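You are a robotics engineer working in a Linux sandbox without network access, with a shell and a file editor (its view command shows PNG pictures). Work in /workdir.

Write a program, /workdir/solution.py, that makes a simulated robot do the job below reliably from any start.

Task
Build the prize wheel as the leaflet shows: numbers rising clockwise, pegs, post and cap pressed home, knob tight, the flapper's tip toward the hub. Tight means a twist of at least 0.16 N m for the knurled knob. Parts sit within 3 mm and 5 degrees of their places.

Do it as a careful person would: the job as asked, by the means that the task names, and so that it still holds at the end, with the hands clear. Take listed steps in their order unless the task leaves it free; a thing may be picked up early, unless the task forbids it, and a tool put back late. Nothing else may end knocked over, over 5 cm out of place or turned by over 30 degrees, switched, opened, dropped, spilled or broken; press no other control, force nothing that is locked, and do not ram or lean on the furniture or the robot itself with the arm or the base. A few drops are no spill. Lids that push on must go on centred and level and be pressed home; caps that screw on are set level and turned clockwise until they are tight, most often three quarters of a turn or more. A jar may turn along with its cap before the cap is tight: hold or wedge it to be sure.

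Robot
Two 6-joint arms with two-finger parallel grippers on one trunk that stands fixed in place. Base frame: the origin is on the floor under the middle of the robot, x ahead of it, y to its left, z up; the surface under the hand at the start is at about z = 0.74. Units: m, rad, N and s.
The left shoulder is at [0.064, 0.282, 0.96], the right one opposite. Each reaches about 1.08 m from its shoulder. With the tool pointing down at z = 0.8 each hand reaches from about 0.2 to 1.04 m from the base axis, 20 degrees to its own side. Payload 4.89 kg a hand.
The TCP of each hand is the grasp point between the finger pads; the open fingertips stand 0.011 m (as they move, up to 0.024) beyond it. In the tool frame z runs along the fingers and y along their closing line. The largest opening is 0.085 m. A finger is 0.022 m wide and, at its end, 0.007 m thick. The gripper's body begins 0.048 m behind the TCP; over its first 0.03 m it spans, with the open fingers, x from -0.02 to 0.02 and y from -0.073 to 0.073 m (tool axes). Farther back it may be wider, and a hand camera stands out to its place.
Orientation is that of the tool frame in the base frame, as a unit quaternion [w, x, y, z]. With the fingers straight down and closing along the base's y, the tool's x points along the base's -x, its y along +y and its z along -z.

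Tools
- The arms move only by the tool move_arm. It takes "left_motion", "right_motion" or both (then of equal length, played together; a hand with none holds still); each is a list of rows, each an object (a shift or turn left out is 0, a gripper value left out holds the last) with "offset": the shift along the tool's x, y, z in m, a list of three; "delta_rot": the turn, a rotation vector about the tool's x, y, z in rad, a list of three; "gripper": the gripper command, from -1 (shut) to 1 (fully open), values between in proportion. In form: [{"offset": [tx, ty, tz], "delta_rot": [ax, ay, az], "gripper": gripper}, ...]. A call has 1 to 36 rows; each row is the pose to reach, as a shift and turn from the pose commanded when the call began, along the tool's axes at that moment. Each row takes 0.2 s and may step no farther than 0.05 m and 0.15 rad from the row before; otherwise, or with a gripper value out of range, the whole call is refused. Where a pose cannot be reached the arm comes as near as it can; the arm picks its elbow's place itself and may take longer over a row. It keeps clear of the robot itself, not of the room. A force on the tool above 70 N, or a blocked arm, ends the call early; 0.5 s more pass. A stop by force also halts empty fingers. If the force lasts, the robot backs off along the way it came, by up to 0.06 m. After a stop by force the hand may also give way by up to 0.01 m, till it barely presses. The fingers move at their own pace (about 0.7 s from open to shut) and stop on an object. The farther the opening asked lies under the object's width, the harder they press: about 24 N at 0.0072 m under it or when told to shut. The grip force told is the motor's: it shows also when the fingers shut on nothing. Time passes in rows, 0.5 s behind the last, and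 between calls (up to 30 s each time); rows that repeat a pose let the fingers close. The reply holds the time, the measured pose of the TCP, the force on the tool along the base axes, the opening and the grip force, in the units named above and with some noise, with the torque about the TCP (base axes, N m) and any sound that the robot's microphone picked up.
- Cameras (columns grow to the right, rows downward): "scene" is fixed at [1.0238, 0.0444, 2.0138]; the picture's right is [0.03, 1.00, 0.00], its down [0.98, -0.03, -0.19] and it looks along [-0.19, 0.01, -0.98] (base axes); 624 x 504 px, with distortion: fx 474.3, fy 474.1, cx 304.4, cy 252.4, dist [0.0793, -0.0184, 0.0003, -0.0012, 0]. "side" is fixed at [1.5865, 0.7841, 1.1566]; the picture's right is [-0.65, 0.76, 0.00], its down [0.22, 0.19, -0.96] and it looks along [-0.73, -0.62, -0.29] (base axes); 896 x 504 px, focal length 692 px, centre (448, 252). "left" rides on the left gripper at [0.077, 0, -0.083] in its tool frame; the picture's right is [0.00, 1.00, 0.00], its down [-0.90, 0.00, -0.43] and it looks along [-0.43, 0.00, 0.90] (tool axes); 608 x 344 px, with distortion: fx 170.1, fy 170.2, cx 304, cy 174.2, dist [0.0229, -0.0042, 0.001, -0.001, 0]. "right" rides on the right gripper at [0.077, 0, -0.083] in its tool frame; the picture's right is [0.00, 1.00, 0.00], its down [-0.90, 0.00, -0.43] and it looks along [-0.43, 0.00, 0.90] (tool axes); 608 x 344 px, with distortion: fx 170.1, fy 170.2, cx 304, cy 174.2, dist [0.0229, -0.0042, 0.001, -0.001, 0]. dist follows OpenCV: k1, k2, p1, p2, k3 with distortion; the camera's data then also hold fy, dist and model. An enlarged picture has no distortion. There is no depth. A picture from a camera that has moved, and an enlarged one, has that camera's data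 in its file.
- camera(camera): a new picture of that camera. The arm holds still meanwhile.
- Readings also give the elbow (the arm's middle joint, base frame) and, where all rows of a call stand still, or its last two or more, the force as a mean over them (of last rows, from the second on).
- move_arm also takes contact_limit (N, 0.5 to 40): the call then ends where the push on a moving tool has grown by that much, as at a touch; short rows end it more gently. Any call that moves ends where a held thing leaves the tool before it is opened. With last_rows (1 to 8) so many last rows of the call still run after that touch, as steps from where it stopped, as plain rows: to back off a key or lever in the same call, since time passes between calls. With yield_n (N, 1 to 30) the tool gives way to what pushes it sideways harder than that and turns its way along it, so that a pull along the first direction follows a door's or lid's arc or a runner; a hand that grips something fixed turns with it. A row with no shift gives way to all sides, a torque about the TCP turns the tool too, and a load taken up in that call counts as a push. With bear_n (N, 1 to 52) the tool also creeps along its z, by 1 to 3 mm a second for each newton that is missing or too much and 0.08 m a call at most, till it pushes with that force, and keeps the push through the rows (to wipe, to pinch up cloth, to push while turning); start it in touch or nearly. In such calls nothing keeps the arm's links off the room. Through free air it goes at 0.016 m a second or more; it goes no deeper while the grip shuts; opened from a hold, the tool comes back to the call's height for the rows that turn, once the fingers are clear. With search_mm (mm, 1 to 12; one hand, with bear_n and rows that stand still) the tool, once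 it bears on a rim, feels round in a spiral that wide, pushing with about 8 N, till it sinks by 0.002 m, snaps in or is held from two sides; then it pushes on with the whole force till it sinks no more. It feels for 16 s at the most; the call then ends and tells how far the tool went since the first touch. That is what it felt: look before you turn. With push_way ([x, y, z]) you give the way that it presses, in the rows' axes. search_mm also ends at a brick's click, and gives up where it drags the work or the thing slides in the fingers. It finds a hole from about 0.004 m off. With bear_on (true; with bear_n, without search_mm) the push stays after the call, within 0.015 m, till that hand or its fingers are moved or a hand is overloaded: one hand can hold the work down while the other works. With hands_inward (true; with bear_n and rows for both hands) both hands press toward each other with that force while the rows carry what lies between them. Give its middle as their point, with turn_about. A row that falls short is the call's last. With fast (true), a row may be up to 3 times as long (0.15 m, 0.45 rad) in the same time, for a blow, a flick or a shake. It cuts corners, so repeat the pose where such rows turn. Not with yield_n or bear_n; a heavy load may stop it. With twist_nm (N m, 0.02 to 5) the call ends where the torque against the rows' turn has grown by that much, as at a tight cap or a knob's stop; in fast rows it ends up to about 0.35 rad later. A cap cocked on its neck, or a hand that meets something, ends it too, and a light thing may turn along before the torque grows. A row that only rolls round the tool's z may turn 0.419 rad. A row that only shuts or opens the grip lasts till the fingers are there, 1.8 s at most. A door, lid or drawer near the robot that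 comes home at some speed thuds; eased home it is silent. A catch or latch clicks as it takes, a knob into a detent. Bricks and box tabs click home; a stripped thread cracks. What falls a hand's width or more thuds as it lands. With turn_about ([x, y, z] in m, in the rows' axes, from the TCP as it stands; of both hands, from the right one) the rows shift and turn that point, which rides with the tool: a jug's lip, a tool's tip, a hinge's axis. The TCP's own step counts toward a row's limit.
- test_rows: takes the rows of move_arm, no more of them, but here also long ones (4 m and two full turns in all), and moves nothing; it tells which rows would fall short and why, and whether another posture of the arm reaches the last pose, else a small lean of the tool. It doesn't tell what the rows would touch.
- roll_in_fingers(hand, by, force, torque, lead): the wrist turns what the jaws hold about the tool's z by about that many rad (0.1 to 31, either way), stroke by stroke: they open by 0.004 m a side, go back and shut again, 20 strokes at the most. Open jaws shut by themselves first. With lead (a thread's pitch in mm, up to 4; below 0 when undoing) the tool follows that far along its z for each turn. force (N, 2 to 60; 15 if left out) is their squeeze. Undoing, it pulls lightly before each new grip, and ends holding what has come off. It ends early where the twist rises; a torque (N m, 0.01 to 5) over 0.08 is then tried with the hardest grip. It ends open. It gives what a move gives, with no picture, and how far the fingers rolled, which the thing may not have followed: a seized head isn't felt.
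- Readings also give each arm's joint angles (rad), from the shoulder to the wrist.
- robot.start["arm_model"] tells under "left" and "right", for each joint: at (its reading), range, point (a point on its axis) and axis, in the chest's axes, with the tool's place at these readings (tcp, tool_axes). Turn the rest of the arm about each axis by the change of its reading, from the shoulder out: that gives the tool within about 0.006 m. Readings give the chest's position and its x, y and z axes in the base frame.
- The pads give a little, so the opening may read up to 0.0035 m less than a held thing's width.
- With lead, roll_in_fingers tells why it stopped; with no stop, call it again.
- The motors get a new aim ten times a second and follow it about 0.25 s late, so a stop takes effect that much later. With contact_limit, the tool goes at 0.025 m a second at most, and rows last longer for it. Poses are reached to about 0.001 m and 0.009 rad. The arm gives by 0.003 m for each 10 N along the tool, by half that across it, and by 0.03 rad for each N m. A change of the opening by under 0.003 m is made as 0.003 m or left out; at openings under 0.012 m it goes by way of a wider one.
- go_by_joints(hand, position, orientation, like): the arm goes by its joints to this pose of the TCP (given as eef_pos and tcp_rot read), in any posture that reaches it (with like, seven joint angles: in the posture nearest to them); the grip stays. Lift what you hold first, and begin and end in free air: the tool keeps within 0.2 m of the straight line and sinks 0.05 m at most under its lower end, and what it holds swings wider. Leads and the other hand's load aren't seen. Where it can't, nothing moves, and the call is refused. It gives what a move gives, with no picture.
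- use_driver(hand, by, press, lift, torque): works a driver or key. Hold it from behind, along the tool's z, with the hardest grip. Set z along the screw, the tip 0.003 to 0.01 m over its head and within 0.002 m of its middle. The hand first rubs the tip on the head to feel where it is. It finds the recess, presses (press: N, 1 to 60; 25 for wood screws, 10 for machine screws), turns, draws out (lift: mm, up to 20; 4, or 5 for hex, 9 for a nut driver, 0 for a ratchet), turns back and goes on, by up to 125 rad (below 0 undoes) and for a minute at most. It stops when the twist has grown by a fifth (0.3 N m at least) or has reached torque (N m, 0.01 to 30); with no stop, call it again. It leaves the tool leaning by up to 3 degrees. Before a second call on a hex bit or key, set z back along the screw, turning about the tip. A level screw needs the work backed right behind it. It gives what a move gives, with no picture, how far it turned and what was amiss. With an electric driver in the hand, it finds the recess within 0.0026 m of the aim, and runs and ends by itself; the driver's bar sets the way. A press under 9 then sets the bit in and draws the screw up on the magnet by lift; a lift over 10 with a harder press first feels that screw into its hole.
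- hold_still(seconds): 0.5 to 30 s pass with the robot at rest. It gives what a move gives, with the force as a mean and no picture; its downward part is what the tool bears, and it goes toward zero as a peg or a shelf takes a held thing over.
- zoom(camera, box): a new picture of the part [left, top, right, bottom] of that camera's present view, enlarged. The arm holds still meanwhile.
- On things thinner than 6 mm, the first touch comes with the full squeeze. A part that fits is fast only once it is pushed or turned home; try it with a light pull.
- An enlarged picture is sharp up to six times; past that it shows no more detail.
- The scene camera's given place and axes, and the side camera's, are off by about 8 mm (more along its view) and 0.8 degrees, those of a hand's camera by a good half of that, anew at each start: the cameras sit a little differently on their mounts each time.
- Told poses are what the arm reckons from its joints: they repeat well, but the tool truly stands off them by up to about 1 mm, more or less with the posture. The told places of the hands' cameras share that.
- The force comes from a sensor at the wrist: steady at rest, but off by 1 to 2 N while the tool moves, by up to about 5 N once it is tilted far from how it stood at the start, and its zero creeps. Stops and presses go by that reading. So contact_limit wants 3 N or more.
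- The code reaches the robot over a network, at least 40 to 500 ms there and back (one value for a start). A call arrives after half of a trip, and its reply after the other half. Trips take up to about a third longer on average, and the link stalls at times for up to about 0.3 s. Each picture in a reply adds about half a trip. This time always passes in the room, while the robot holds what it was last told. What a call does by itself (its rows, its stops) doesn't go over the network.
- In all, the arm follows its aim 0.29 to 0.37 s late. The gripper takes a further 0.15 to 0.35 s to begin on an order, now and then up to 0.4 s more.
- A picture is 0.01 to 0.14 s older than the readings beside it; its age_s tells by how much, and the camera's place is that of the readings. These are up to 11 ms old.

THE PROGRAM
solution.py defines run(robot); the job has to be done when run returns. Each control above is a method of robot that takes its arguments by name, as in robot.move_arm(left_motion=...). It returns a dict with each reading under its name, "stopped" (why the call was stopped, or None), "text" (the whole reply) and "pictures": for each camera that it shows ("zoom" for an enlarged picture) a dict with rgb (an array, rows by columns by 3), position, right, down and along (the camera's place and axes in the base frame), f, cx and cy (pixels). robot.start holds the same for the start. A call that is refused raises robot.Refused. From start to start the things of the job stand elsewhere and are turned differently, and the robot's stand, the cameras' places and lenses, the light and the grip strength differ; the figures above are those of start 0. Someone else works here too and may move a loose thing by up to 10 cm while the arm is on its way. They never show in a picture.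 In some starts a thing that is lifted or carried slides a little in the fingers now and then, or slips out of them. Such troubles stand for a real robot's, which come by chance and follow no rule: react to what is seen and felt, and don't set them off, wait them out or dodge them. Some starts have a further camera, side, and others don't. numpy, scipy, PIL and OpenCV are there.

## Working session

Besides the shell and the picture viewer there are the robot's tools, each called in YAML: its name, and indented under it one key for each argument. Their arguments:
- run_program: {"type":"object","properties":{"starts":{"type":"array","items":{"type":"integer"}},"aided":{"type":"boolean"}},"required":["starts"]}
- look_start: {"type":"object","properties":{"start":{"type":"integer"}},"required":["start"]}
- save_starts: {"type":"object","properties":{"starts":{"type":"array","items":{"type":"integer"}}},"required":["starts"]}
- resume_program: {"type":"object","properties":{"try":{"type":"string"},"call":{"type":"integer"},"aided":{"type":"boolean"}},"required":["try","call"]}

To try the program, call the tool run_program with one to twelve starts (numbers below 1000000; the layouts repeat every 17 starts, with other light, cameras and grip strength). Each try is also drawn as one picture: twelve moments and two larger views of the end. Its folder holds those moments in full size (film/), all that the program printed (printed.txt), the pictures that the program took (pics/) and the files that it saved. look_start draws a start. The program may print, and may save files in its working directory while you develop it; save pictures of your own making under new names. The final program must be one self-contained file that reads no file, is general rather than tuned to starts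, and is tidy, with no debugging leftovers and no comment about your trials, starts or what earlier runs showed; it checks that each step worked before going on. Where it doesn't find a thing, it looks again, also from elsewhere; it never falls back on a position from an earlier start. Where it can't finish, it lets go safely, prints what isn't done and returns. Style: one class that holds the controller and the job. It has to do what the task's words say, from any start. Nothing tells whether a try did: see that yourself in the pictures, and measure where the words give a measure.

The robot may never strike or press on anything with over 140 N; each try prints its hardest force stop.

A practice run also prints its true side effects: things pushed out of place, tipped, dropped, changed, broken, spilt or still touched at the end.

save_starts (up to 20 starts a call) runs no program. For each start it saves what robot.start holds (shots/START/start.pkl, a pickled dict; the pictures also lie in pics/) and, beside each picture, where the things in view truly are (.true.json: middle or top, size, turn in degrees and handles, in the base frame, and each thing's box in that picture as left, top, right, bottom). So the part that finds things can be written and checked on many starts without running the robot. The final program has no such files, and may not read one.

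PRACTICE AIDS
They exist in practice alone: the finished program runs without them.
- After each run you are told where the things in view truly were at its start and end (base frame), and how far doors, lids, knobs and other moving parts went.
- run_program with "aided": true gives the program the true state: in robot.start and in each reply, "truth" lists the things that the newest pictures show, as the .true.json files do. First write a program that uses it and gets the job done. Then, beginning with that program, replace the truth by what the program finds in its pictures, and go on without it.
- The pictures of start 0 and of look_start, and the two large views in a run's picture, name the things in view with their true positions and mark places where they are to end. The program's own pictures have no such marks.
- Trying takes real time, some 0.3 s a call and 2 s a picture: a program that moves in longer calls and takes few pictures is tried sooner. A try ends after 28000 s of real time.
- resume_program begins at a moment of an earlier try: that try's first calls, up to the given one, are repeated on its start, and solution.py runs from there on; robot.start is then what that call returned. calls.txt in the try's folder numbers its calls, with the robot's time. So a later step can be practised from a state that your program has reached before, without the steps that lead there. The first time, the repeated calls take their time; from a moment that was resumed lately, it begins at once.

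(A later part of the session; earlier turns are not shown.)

```bash
cd /workdir && cat src/i_job.py
```

```text
    # ------------------------------------------------------------ handling

    def opening(self, hand, tool, width, solids):
        """The widest useful opening around a part for which the fingers have room."""
        for spare in np.array([20, 14, 10, 8]) * MM:
            if self.room(hand, tool[None], hand_spheres(width + spare), solids).min() > 2.5 * MM:
                return width + spare
        return width + 6 * MM

    @staticmethod
    def alike(name, T, like):
        """Of the poses that are all the same as T for a round part, the one nearest to like."""
        return T @ turn(z=heading(inverse(T) @ like)) if KINDS[name].turns == 1 or name in PEGS else T

    def lift(self, hand, height=HOVER):
        self.relax(hand)
        self.go(hand, shift(z=height) @ self.tool(hand), pace=0.5)

    def descend(self, hand, tool, width, name):
        """Brings the open fingers down around a thing."""
        over = max(s.corners[:, 2].max() for s in self.things[name].solids) - tool[2, 3] + fingertip(width)
        self.go(hand, shift(z=max(over, 10 * MM) + 6 * MM) @ tool, width)
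        self.slide(hand, tool, contact_limit=6)
        self.note("at grasp", twist_between(tool, self.tool(hand)) / MM, self.force(hand))
        if self.tool(hand)[2, 3] > tool[2, 3] + 2.5 * MM:
            raise Trouble(f"the fingers met something at the {name}")
        self.relax(hand)

    def take(self, move):
        """Looks at a part from above, grips it and lifts it. Returns False if it lies otherwise than planned."""
        hand, name, hold, sort = move.hand, move.name, move.hold, self.things[move.name].sort
        self.travel(hand, shift(z=HOVER + sort.rest[2, 3]) @ move.part @ hold.tool, hold.span + 20 * MM)
        self.measure(hand, name)
        part = self.alike(name, self.things[name].T, move.part)
        tool, solids = part @ hold.tool, self.solids([name])
        if norm(twist_between(move.part, part)[3:]) > 0.5 or np.isinf(self.effort(hand, tool[None], hold.span + 6 * MM, solids)):
            return False
        self.descend(hand, tool, self.opening(hand, tool, hold.span, solids), name)
        if hold.rough:  # the pads' corners have to be right down on the table
            self.slide(hand, shift(z=-4 * MM) @ tool, contact_limit=3)
            self.relax(hand)
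        self.grip(hand, 0)
        self.note("grip", self.width(hand), hold.width, self.force(hand))
        if not hold.width - 4 * MM < self.width(hand) < hold.span + 2 * MM:
            self.ghosts.append(part[:3, 3])
            raise Trouble(f"the fingers missed the {name}")
        grip = inverse(self.tool(hand)) @ tool @ inverse(hold.square)
        grip[1, 3] = inverse(hold.square)[1, 3]
        self.held = Record(hand=hand, name=name, grip=grip, width=hold.width, sort=sort, origin=part)
        if self.fitted("wheel"):
            self.draw_out(hand)
        self.lift(hand)
        return True

    def draw_out(self, hand):
        """Draws the held part out from under the wheel, if it reaches under its rim."""
        points = carry(self.tool(hand), self.load_spheres()[:, :3]) - self.things["wheel"].T[:3, 3]
        depth = KINDS["wheel"].radius + 3 * MM - norm(points[points[:, 2] < 0, :2]).min(initial=1)
        if depth > 0:
            self.lift(hand, 5 * MM)
            self.go(hand, shift(*1.2 * depth * unit(points.mean(0)[:2])) @ self.tool(hand), pace=0.5)

    def let_go(self):
        """Opens the fingers and lifts them off."""
        hand, name = self.held.hand, self.held.name
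        self.relax(hand)
        self.held = None
        self.grip(hand, self.opening(hand, self.tool(hand), self.width(hand) + 1.5 * MM, self.solids([name])))
        self.lift(hand)

    def height_over(self, place):
        return self.things[self.held.name].T[2, 3] - place[2, 3]

    def set_down(self, place):
        """Lays the held part on a free place of the table."""
        hand, name, planned = self.held.hand, self.held.name, place @ inverse(self.held.grip)
        self.travel(hand, shift(z=25 * MM) @ planned)
        self.slide(hand, shift(z=-6 * MM) @ planned, contact_limit=4)
        self.note("laid", name, self.height_over(place) / MM)
        self.let_go()
        self.set_thing(name, place)

    def lay_aside(self):
        """Lays the held part down wherever the hand can do so best. The post stands nowhere but in its rack."""
        hand, name, sort = self.held.hand, self.held.name, self.held.sort
        places = self.held.origin[None] if sort is KINDS["post"] else \
            np.vstack([shift(*spot, TABLE) @ spins(12) @ sort.rest for spot in self.free_spots(name)])
        costs = self.effort(hand, places @ inverse(self.held.grip), self.held.width + 8 * MM, self.solids([name]))
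        self.set_down(places[costs.argmin()])

    def bear(self, hand, force, tools=None, **options):
        """Bears straight down with a force, in one place or along a way."""
        self.move(hand, tools or [self.tool(hand)] * 6, bear_n=force, push_way=(-self.tool(hand)[2, :3]).tolist(), **options)

    def drag(self, move):
        """Pulls a part over the table with the shut fingertips."""
        hand, name, before = move.hand, move.name, self.middle(move.name)
        self.travel(hand, shift(z=HOVER) @ move.tool, OPEN / 2)
        self.measure(hand, name)
        tool = shift(*self.middle(name) - before) @ move.tool
        self.go(hand, shift(z=CLOSE) @ tool, 0)
        if not self.slide(hand, shift(z=-5 * MM) @ tool, contact_limit=4):
            raise Trouble(f"the fingertips missed the {name}")
        self.bear(hand, 4)
        self.bear(hand, 4, list(self.line(self.tool(hand), move.step @ self.tool(hand))[::2]))
        self.set_thing(name, move.step @ self.things[name].T)
        self.lift(hand)
        self.survey()

    def shove(self, move):
        """Pinches the leaflet's top edge and slides it over the table."""
        hand, before = move.hand, self.things["leaflet"].T
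        self.travel(hand, move.tool @ shift(z=-HOVER), PINCH.span)
        try:
            if self.slide(hand, move.tool, contact_limit=4):
                raise Trouble("the fingers met something at the leaflet")
            self.grip(hand, 0)
            self.note("pinched", self.width(hand), self.force(hand))
            if abs(self.width(hand) - PINCH.width) > 1.3 * MM:
                raise Trouble("the fingers missed the leaflet")
            if self.leaflet_place is None:
                self.leaflet_place = before
            if self.slide(hand, shift(*move.step) @ move.tool, contact_limit=8):
                raise Trouble("the leaflet doesn't slide freely")
        finally:
            if self.width(hand) < PINCH.span / 2:
                self.set_thing("leaflet", shift(*(self.tool(hand) - move.tool)[:2, 3]) @ before)
            self.relax(hand)
            self.grip(hand, PINCH.span)
            self.go(hand, self.tool(hand) @ shift(z=-HOVER), pace=0.5)
        self.survey()

    def goal_for(self, place, planned):
        """The tool's pose that brings the held part to a place, near to the planned pose of the tool."""
        return self.alike(self.held.name, place, planned @ self.held.grip) @ inverse(self.held.grip)

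    def rocked(self, name, place):
        """A peg's place as it leans when the wheel rocks under the push on its rim."""
        if name not in PEGS:
            return place
        axis = np.cross(UP, unit((place - self.things["wheel"].T)[:3, 3]))
        return nudged(place @ shift(z=10 * MM), np.r_[0, 0, 0, axis * 2 * DEG]) @ shift(z=-10 * MM)

    def lower(self, way, place):
        """Lowers the held part till it meets something. Returns whether it has gone into the place.
        A peg's depth only tells that under a steady push, which takes up the wheel's rocking."""
        hand, name = self.held.hand, self.held.name
        self.follow(hand, way, contact_limit=5)
        self.note("down", name, self.height_over(place) / MM, self.force(hand), twist_between(way[-1], self.tool(hand)) / MM)
        if name in PEGS and self.height_over(place) > FITTINGS[name].within:
            self.bear(hand, 7, [self.tool(hand)] * 10)
            self.note("borne", name, self.height_over(place) / MM, self.force(hand))
        return -6.5 * MM < self.height_over(place) < FITTINGS[name].within

    def insert(self, place, planned, search):
        """Brings the held part into a place, with a last look at it just before it can meet a rim.
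        Returns whether it went in."""
        hand, name, fitting = self.held.hand, self.held.name, FITTINGS[self.held.name]
        self.slide(hand, shift(z=fitting.entry + 8 * MM) @ self.goal_for(place, planned), contact_limit=5)
        self.measure_load()
        goal = self.goal_for(place, planned)
        if not self.possible(hand, goal, self.held.width, self.solids([name])):
            raise Trouble(f"the {name} has slid too far in the fingers")
        over, end = shift(z=fitting.entry + 5 * MM) @ goal, shift(z=fitting.lowest) @ goal
        if self.lower([*self.line(self.tool(hand), over), *self.line(over, end)], place):
            return True
        if not search or self.height_over(place) < 0:
            return False
        self.bear(hand, 8, search_mm=4)
        self.note("searched", name, self.height_over(place) / MM, self.force(hand), twist_between(goal, self.tool(hand)) / MM)
        self.relax(hand)
        return self.lower(self.line(self.tool(hand), shift(z=min(fitting.lowest - self.height_over(place), 0)) @ self.tool(hand)), place)

    def fit(self, move):
        """Brings the held part into its seat, lets it go and checks it there."""
        hand, name, host = move.hand, move.name, SEATS[move.name][0]
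        eye = (move.seat @ move.hold.tool @ self.mount[hand])[2, 3] - move.seat[2, 3]
        above = shift(z=max(FITTINGS[name].entry + 30 * MM, 75 * MM - eye))
        self.focus = name
        self.home.discard(name)
        for attempt in range(3):
            self.travel(hand, above @ self.things[host].T @ move.seat @ move.hold.tool)
            self.measure_seat(hand, name)
            place = self.things[host].T @ move.seat
            if self.insert(self.rocked(name, place), place @ move.hold.tool, attempt > 0):
                self.let_go()
                seat = self.alike(name, move.seat, np.eye(4))
                self.set_thing(name, self.things[host].T @ seat, seat)
                self.inspect(hand, name)
                return
            self.lift(hand, above[2, 3] - self.height_over(place))
        raise Trouble(f"the {name} doesn't go into its seat")

    def handiest(self, name, tools, width, angles=(0,)):
        """Of the tool's poses in a fitted thing's frame, the one that serves best while the thing, or the
        wheel that carries it, turns by the angles. Returns the effort, the hand and the pose."""
        T = self.things[name].T
        axle = self.things["wheel"].T if name in PEGS else T
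        ways = np.array([axle @ turn(z=angle) @ inverse(axle) @ T for angle in angles])[:, None] @ tools
        options = []
        for hand in HANDS:
            joints = self.joints_for(hand, ways)
            costs = self.effort(hand, ways.reshape(-1, 4, 4), width, self.solids([name, *PEGS])).reshape(len(ways), -1).max(0)
            costs += 0.1 * np.abs(joints[0] - self.joints_for(hand, self.tool(hand))).sum(1)
            costs[(np.abs(np.diff(joints[..., 5], axis=0)) > 1).any(0)] = np.inf
            options.append((costs.min(), hand, tools[costs.argmin()]))
        return min(options, key=lambda option: option[0])

    def reach_for(self, name, tools, width, angles=(0,)):
        """Brings the handier hand over a fitted thing. Returns it and its best pose in the thing's frame."""
        cost, hand, tool = self.handiest(name, tools, width, angles)
        if np.isinf(cost):
            raise Trouble(f"no hand can get at the {name}")
        above = shift(z=40 * MM) @ self.things[name].T @ tool
        self.travel(hand, above, width)
        self.inspect(hand, name)
        self.travel(hand, above, width)
        return hand, tool

    def spin(self, name, angle):
        """Turns the wheel on its axle or the flapper on its pin."""
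        handle = HANDLES[name if name == "flapper" else "peg" if self.fitted("cover") else "hub"]
        shares, width = np.linspace(0, 1, int(abs(angle) / (8 * DEG)) + 2), handle.width + 8 * MM
        goal = self.things[name].T @ turn(z=angle)
        hand, tool = self.reach_for(name, handle.tools, width, angle * shares)
        start = self.things[name].T
        angle += wrap(heading(inverse(start) @ goal) - angle)
        self.descend(hand, start @ tool, width, name)
        self.grip(hand, handle.width - 3 * MM)
        self.follow(hand, [start @ turn(z=angle * share) @ tool for share in shares], pace=0.7)
        self.note("turned", self.force(hand), self.reading[hand + "_ft_torque"])
        self.grip(hand, width)
        self.move_thing(name, start @ turn(z=angle))
        self.lift(hand)
        self.inspect(hand, name)

    def tighten(self):
        """Screws the knob down till it is tight."""
        handle = HANDLES["knob"]
        hand, tool = self.reach_for("knob", handle.tools, handle.width + 8 * MM, span(0.9, 0.45))
        tool = self.things["knob"].T @ tool
        self.slide(hand, shift(z=28 * MM) @ tool)
        for _ in range(6):
            joints = np.linspace(self.joints_for(hand, self.tool(hand)), self.joints_for(hand, tool), 30)
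            self.follow(hand, self.arm_at(hand, joints)[0], contact_limit=6)
            reply = self.call("roll_in_fingers", hand=hand, by=17, lead=THREAD_LEAD, torque=TIGHT, force=30)
            self.note("rolled", twist_between(tool, self.tool(hand)) / MM, self.force(hand))
            if "rose to the torque" in str(reply["stopped"]):
                self.lift(hand)
                return
        raise Trouble("the knob doesn't get tight")

    def press(self, hand, name, tool, pushes):
        """Sets the shut fingertips on a part and pushes ever harder. It is home once it snaps, or if it ends
        low enough under them. Returns whether it was so before they let up."""
        self.focus = name
        self.go(hand, shift(z=14 * MM) @ tool)
        if not self.slide(hand, shift(z=-10 * MM) @ tool, contact_limit=5):
            self.forget(name)
            raise Trouble(f"the fingertips missed the {name}")
        self.note("touched", name, twist_between(tool, self.tool(hand)) / MM, self.force(hand))
        for force, reach in pushes:
            self.move(hand, [shift(*self.force(hand) * GIVE * (1, 1, 0)) @ self.tool(hand)])
            strokes = [shift(*reach * at) @ self.tool(hand) for at in WIGGLE if reach]
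            self.bear(hand, force, [self.tool(hand)] * 3 + strokes + [self.tool(hand)] * 3)
            self.note("pressed", name, force, name in self.home, twist_between(tool, self.tool(hand)) / MM, self.force(hand))
            if name in self.home:
                break
        if self.tool(hand)[2, 3] - tool[2, 3] < FITTINGS[name].home:
            self.home.add(name)
        in_time = name in self.home
        self.lift(hand, 40 * MM)
        return in_time

    def secure(self, name):
        """Presses or screws a part home."""
        tops = ROUND @ shift(z=KINDS[name].corners[:, 2].max()) @ DOWN @ shift(z=-fingertip(0))
        if name == "knob":
            self.tighten()
        elif name in PEGS and self.handiest(name, tops, 0)[0] > 2 * TURN_COST:
            angles = np.array([-90, -60, -30, 30, 60, 90]) * DEG
            self.spin("wheel", min(angles, key=lambda angle: self.handiest(name, tops, 0, [angle])[0] + 0.1 * abs(angle)))
        hand, tool = self.reach_for(name, tops, 0)
        tool = self.things[name].T @ tool
        if not self.press(hand, name, tool, [(6, 0)] if name == "knob" else PUSHES) and name in self.home:
            self.press(hand, name, tool, PUSHES[1:])
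        self.inspect(hand, name)
        if name not in self.home:
            raise Trouble(f"the {name} doesn't go home")

    # ------------------------------------------------------------ the job

    def decide(self, names):
        """The next move for one of some alike parts. Those that seem out of reach get a closer look."""
        seen = [name for name in names if name in self.things]
        if not seen:
            raise Trouble(f"the {names[0]} isn't to be seen")
        move = self.choose(seen)
        for name in seen:
            hand = (not move or move.name == "leaflet") and self.look_down(self.middle(name), 0.12)
            if hand:
                self.measure(hand, name)
                move = self.choose(seen)
        if not move:
            raise Trouble(f"no hand can take the {seen[0]}")
        return move

    def carry_out(self, move):
        self.note("plan", move)
        if move.name == "leaflet":
            self.shove(move)
        elif hasattr(move, "step"):
            self.drag(move)
        elif getattr(move, "turn", 0):
            self.spin("wheel", move.turn)
        elif not self.take(move):
            return
        elif hasattr(move, "place"):
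            self.set_down(move.place)
        else:
            self.fit(move)

    def turn_due(self, name):
        """How far the wheel has to turn for its blue segment to face the post, or the flapper for its tip
        to face the hub."""
        T, goal = (self.things[SEGMENTS[4]].T, 0) if name == "wheel" else (self.things[name].T, np.pi)
        return wrap(goal - heading(inverse(self.things["base"].T) @ T))

    def flapper_askew(self):
        return self.fitted("flapper") and bool(abs(self.turn_due("flapper")) > 2.5 * DEG)

    def undone(self):
        return [name for name in sum(STEPS, []) if not self.fitted(name) or not (FITTINGS[name].home is None or name in self.home)]

    def due(self):
        """The parts that the leaflet's first open step still asks for."""
        return next(filter(None, ([name for name in names if name in self.undone()] for names in STEPS)), [])

    def strays(self):
        """The parts that have fallen onto the base or the wheel."""
        work = [self.things[name].T[:2, 3] for name in ("base", "wheel") if name in self.things]
        return [name for name in SEATS if self.perched(name) and norm(self.middle(name)[:2] - work).min() < 0.14]

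    def next_move(self):
        """Does the next thing of the leaflet's first open step, but first clears the work of fallen parts
        and sees that the leaflet gets back."""
        if self.table is None:
            self.get_bearings()
        strays = self.strays()
        if self.due() == ["cover"] and not strays:
            self.review(SEGMENTS)
        due, errand = self.due(), self.decide(strays) if strays else self.leaflet_aside() and self.plan_return()
        loose = [name for name in due if not self.fitted(name)]
        if errand:
            self.carry_out(errand)
        elif self.flapper_askew():
            self.spin("flapper", self.turn_due("flapper"))
        elif loose in (["cover"], ["flapper"]) and abs(self.turn_due("wheel")) > 5 * DEG:
            self.spin("wheel", np.clip(self.turn_due("wheel"), -120 * DEG, 120 * DEG))
        elif loose:
            self.carry_out(self.decide(loose))
        elif due:
            self.secure(due[0])
        else:
            raise Trouble("the leaflet can't be put back")
        if due and not self.due():
            self.review(["flapper"])

    def left_to_do(self):
        return self.undone() + ["aiming the flapper"] * self.flapper_askew() + ["putting the leaflet back"] * self.leaflet_aside()

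    def clear_hands(self):
        """Gets the hands empty and away from all things."""
        for hand in HANDS:
            if self.tool(hand)[2, 3] < TABLE + 0.14:
                if not self.held and self.reading[hand + "_finger_force"] > 2:
                    self.grip(hand, self.width(hand) + 8 * MM)
                self.relax(hand)
                self.go(hand, self.arm_at(hand, self.column(hand, self.tool(hand), TABLE + 0.15))[0], pace=0.5)
        if self.held:
            self.lay_aside()
        self.park()

    def build(self):
        """Works through the leaflet. After a setback it clears the hands and takes stock."""
        self.rise()
        troubled, moves, fewest = False, 0, np.inf
        while self.left_to_do() and self.doubt < MOST_SETBACKS and moves < MOST_MOVES:
            try:
                if troubled:
                    self.clear_hands()
                    if self.table is not None:
                        self.survey()
                troubled, moves = False, moves + 1
                self.checkpoint()
                self.next_move()
            except Trouble as trouble:
                print(f"Setback: {trouble}.")
                troubled, self.doubt = True, self.doubt + 1
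            left = len(self.undone()) + sum(not self.fitted(name) for name in SEATS)
            if left < fewest:
                self.doubt, self.ghosts, moves, fewest = 0, [], 0, left
        try:
            self.clear_hands()
        except Trouble as trouble:
            print(f"The hands aren't clear: {trouble}.")
        print(f"Not done: {', '.join(self.left_to_do())}." if self.left_to_do() else "The prize wheel is built.")


def run(robot):
    WheelBuilder(robot).build()
```

```bash
cd /workdir && cat src/z_dev.py offl.py sim.py pr.sh
```

```text
# ======== development hooks (not part of the final program)
import base64, pickle, time, traceback, zlib
np.set_printoptions(precision=2, suppress=True, linewidth=200)
STATE = None
STOP = None


class Dev(WheelBuilder):
    calls = 0
    shots = 0
    truth = {}

    def call(self, control, **arguments):
        self.calls += 1
        reply = super().call(control, **arguments)
        if reply.get("stopped"):
            print("   stop:", str(reply["stopped"])[:110])
        if reply.get("heard"):
            print("[%d] heard" % self.calls, reply["heard"], self.focus)
        if reply.get("truth"):
            self.truth = reply["truth"]
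        return reply

    def rise(self):
        if not STATE:
            super().rise()

    def note(self, *args):
        out, T = [], None
        for a in args:
            if isinstance(a, np.ndarray) and a.shape == (4, 4):
                T = a
                out.append("(%.1f %.1f %.1f h%.1f t%.1f)" % (*(a[:3, 3] * 1000 - (0, 0, 740)), heading(a) / DEG, np.arccos(min(a[2, 2], 1)) / DEG))
            elif isinstance(a, Record) and hasattr(a, "rgb"):
                im = np.clip(np.maximum(a.rgb, 0) ** (1 / GAMMA) * 255 - 14, 0, 255).astype(np.uint8)[:, :, ::-1].copy()
                for p in self.seen_edges(a, KINDS[args[1]].body, T)[1]:
                    cv2.circle(im, (int(p[0] * 16), int(p[1] * 16)), 10, (255, 0, 255), -1, cv2.LINE_AA, 4)
                self.shots += 1
                tag = "v%03d_%s_%s" % (self.shots, args[0], args[1].replace(" ", ""))
                cv2.imwrite(tag + ".jpg", im)
                keep = {**vars(a), "rgb": a.rgb.astype(np.float16)}
                pickle.dump((keep, args[1], T, {n: (t.T, t.seat) for n, t in self.things.items()}, self.held and vars(self.held), {h: self.tool(h) for h in HANDS}), open(tag + ".pkl", "wb"))
                out.append("v%03d" % self.shots)
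            elif isinstance(a, Record) and hasattr(a, "lane"):
                out.append("%s %s SHOVE %s cost %.1f" % (a.name, a.hand, a.step[:2], a.cost))
            elif isinstance(a, Record) and hasattr(a, "step"):
                out.append("%s %s DRAG %s cost %.1f" % (a.name, a.hand, a.step[:2, 3], a.cost))
            elif isinstance(a, Record):
                out.append("%s %s %s tilt %d w%.0f cost %.1f turn %d %s" % (a.name, a.hand, "rough" * a.hold.rough, round(a.hold.tilt / DEG), a.hold.width / MM, a.cost, round(getattr(a, "turn", 0) / DEG), a.place[:2, 3] if hasattr(a, "place") else ""))
            elif isinstance(a, float):
                out.append("%.4g" % a)
            elif isinstance(a, np.ndarray) and args[0] in ('calibrate', 'adjust') and a.shape == (3,):
                out.append(str(a * 1000))
            else:
                out.append(str(a))
        if args[0] != "find":
            print("[%d %.0fs]" % (self.calls, self.reading["time"]), *out)

    def checkpoint(self):
        keep = {k: v for k, v in vars(self).items() if k not in ("robot", "lens")}
        keep["reading"] = {k: v for k, v in self.reading.items() if k != "pictures"}
        keep["things"] = {n: (t.T, t.seat) for n, t in self.things.items()}
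        keep["lens"] = {c: Record(**{**vars(v), "rgb": None}) for c, v in self.lens.items()}
        pickle.dump(keep, open("state%04d.pkl" % self.calls, "wb"))
        print("== checkpoint", self.calls, "real %.0f" % (time.time() - BEGAN))
        if STOP and self.fitted(STOP):
            raise KeyboardInterrupt


def run(robot):
    global BEGAN
    BEGAN = time.time()
    if STATE:
        job = Dev.__new__(Dev)
        job.leaflet_place, job.base_shift = None, np.zeros(3)
        vars(job).update(pickle.loads(zlib.decompress(base64.b64decode(STATE))))
        job.robot, things, job.things = robot, job.things, {}
        for name, (T, seat) in things.items():
            job.set_thing(name, T, seat)
        job.reading.update(robot.start)
    else:
        job = Dev(robot)
    try:
        job.build()
    except KeyboardInterrupt:
        pass
    except Exception:
        print(traceback.format_exc()[-700:])
    print("real %.0f s, %d calls" % (time.time() - BEGAN, job.calls))
    print("\n" * 1900)
import pickle,time,sys,glob
from mont import mont
exec(''.join(open(f).read() for f in sorted(glob.glob('/workdir/src/[a-y]_*.py'))))
class V(WheelBuilder):
    def __init__(self): self.things={}; self.leaflet_place=None; self.base_shift=np.zeros(3); self.ghosts=[]; self.home=set(); self.notes=[]; self.held=None; self.doubt=0; self.table=None; self.chance=np.random.default_rng(0)
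    def note(self,*a): self.notes.append(a)
np.set_printoptions(precision=3,suppress=True,linewidth=160)
def to8(im): return np.clip(np.maximum(im,0)**(1/GAMMA)*255-14,0,255).astype(np.uint8)[:,:,::-1].copy()
def replay(f):
    keep,name,T,things,held,tools=pickle.load(open(f,'rb'))
    v=Record(**keep); v.rgb=v.rgb.astype(np.float32)
    S=V()
    for n,(t,seat) in things.items(): S.set_thing(n,t,seat)
    S.held=held and Record(**held); S.tools=tools
    return S,v,name,T
def draw(S,v,body,T,im=None,col=(255,0,255)):
    if im is None: im=to8(v.rgb)
    for p in S.seen_edges(v,body,T)[1]: cv2.circle(im,(int(p[0]*16),int(p[1]*16)),10,col,-1,cv2.LINE_AA,4)
    return im
def state(f):
    S=V(); d=pickle.load(open(f,'rb')); things=d.pop('things'); vars(S).update(d)
    for n,(T,seat) in things.items(): S.set_thing(n,T,seat)
    return S
def put(S,hand,T):
    S.reading[hand+'_eef_pos']=T[:3,3]; S.reading[hand+'_tcp_rot']=np.roll(Rotation.from_matrix(T[:3,:3]).as_quat(),1)
import json,os
def overviews(run):
    """[(camera, [pictures])] of each overview that a run took"""
    fs=sorted(glob.glob(f'runs/{run}/pics/*.json'),key=lambda f:int(os.path.basename(f).split('_')[0])); out=[]
    for k,f in enumerate(fs):
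        n,c=os.path.basename(f)[:-5].split('_')
        if int(n)>0 and c!='zoom': out.append((c,fs[k:k+10]))
    return out
def views_of(S,cam,fs):
    vs=[]
    for f in fs:
        d=json.load(open(f)); d['rgb']=cv2.imread(f[:-5]+'.png')[:,:,::-1]
        v=S.view_of(d); v.pose=v.told@S.trim[cam]; v.handheld=cam!="scene"
        if cam=='scene': v.arms=[x for h in HANDS for x in placed(HAND,PARKED[h])]
        else: v.arms=placed(fingers(OPEN),v.told@inverse(S.mount[cam]))
        vs.append(v)
    return vs
def chart_image(S,chart,z=2):
    im=np.clip(np.exp(chart.tones@np.linalg.inv(TONE_PLANES).T)*150,0,255).astype(np.uint8)[:,:,::-1].copy()
    im=cv2.resize(im,None,fx=z,fy=z,interpolation=cv2.INTER_CUBIC); eye=chart.views[0].pose[:3,3]
    for n,th in S.things.items():
        p,_=outline_of(KINDS[n].body,carry(inverse(th.T),eye)); p=carry(th.T,p); r=p-eye
        q=(eye[:2]+r[:,:2]*(eye[2]-CHART_LEVEL)/-r[:,2:]-CHART_CORNER)/CELL*z+0.5
        for a in q[::2]: cv2.circle(im,(int(a[1]*16),int(a[0]*16)),10,(255,0,255),-1,cv2.LINE_AA,4)
    return im
"""planner-only simulation. usage: sim.py state.pkl|layoutN ..."""
from offl import *
def show(m):
    n=m.name
    if hasattr(m,'lane'): return n[:4]+':%sSHOVE(%.2f,%.2f)/%.1f'%(m.hand[0].upper(),*m.step[:2],m.cost)
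    if hasattr(m,'step'): return n[:3]+n[-1]+':%sDRAG(%.2f,%.2f)/%.1f'%(m.hand[0].upper(),*m.step[:2,3],m.cost)
    return n[:3]+n[-1]+':%s%+d%s w%d/%.1f'%(m.hand[0].upper(),round(m.hold.tilt/DEG),'~'*m.hold.rough,round(m.hold.width/MM),m.cost)+('>(%.2f,%.2f)'%tuple(m.place[:2,3]) if hasattr(m,'place') else 'T%d'%round(m.turn/DEG) if m.turn else '')
def layout(s):
    S=V()
    G=pickle.load(open(f'survey/layout{s}.pkl','rb'))
    for n,T in G.items(): S.set_thing(n,T)
    b=G['base'][:2,3]; S.table=np.array([[b[0]-0.42,b[1]-0.58],[b[0]+0.4,b[1]+0.6]])
    return S
def simulate(S,only=None):
    out=[]; slow=0; bad=0
    for n in SEATS:
        if S.fitted(n): S.home.add(n)
    for k in range(90):
        due=S.due()
        if only and not S.leaflet_aside() and not set(due)&set(only) and all(S.fitted(n) for n in only): break
        t=time.process_time()
        m=S.leaflet_aside() and S.plan_return()
        if not m and not due:
            if S.leaflet_aside(): out.append('NOT-BACK'); bad+=1
            break
        if not m:
            miss=S.missing(due)
            try:
                if miss==due: raise Trouble
                m=S.choose([n for n in due if n in S.things])
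                if not m: raise Trouble
            except Trouble:
                n=due[0]; out.append('NONE-%s(%.2f,%.2f)'%(n,*(S.things[n].T[:2,3] if n in S.things else (0,0)))); bad+=1
                S.set_thing(n,S.things[SEATS[n][0]].T@S.seats(n)[1][0],S.seats(n)[1][0]); S.home.add(n); continue
        slow=max(slow,time.process_time()-t)
        n=m.name
        if m.cost>1.5 or hasattr(m,'lane') or n not in due: out.append(('EARLY ' if n not in due and not hasattr(m,'lane') else '')+show(m))
        if hasattr(m,'lane'):
            S.leaflet_place=S.things[n].T if S.leaflet_place is None else S.leaflet_place; S.set_thing(n,shift(*m.step)@S.things[n].T); continue
        if hasattr(m,'step'): S.set_thing(n,m.step@S.things[n].T); continue
        if hasattr(m,'place'): S.set_thing(n,m.place); continue
        host=SEATS[n][0]
        if m.turn: S.move_thing(host,S.things[host].T@turn(z=m.turn))
        seat=m.seat if n!='post' else SEATS[n][1][0]
        S.set_thing(n,S.things[host].T@seat,seat); S.home.add(n)
    else: out.append('LOOP'); bad+=1
    return out,slow,bad
if __name__=='__main__':
    for a in sys.argv[1:]:
        S=layout(int(a)) if a.isdigit() else state(a)
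        t0=time.time(); out,slow,bad=simulate(S)
        print(a,'%.0fs slowest %.1f'%(time.time()-t0,slow),' '.join(out),flush=True)
#!/bin/bash
# ./pr.sh RUNDIRPREFIX [width] [regex]
cat runs/$1*/printed.txt | grep -v '^ *$' | grep -v 'stop: stopped in row .* hand): the force on the tool changed' | grep -v '^    \|^  File\|^== checkpoint' | grep -E "${3:-.}" | cut -c1-${2:-200}
```

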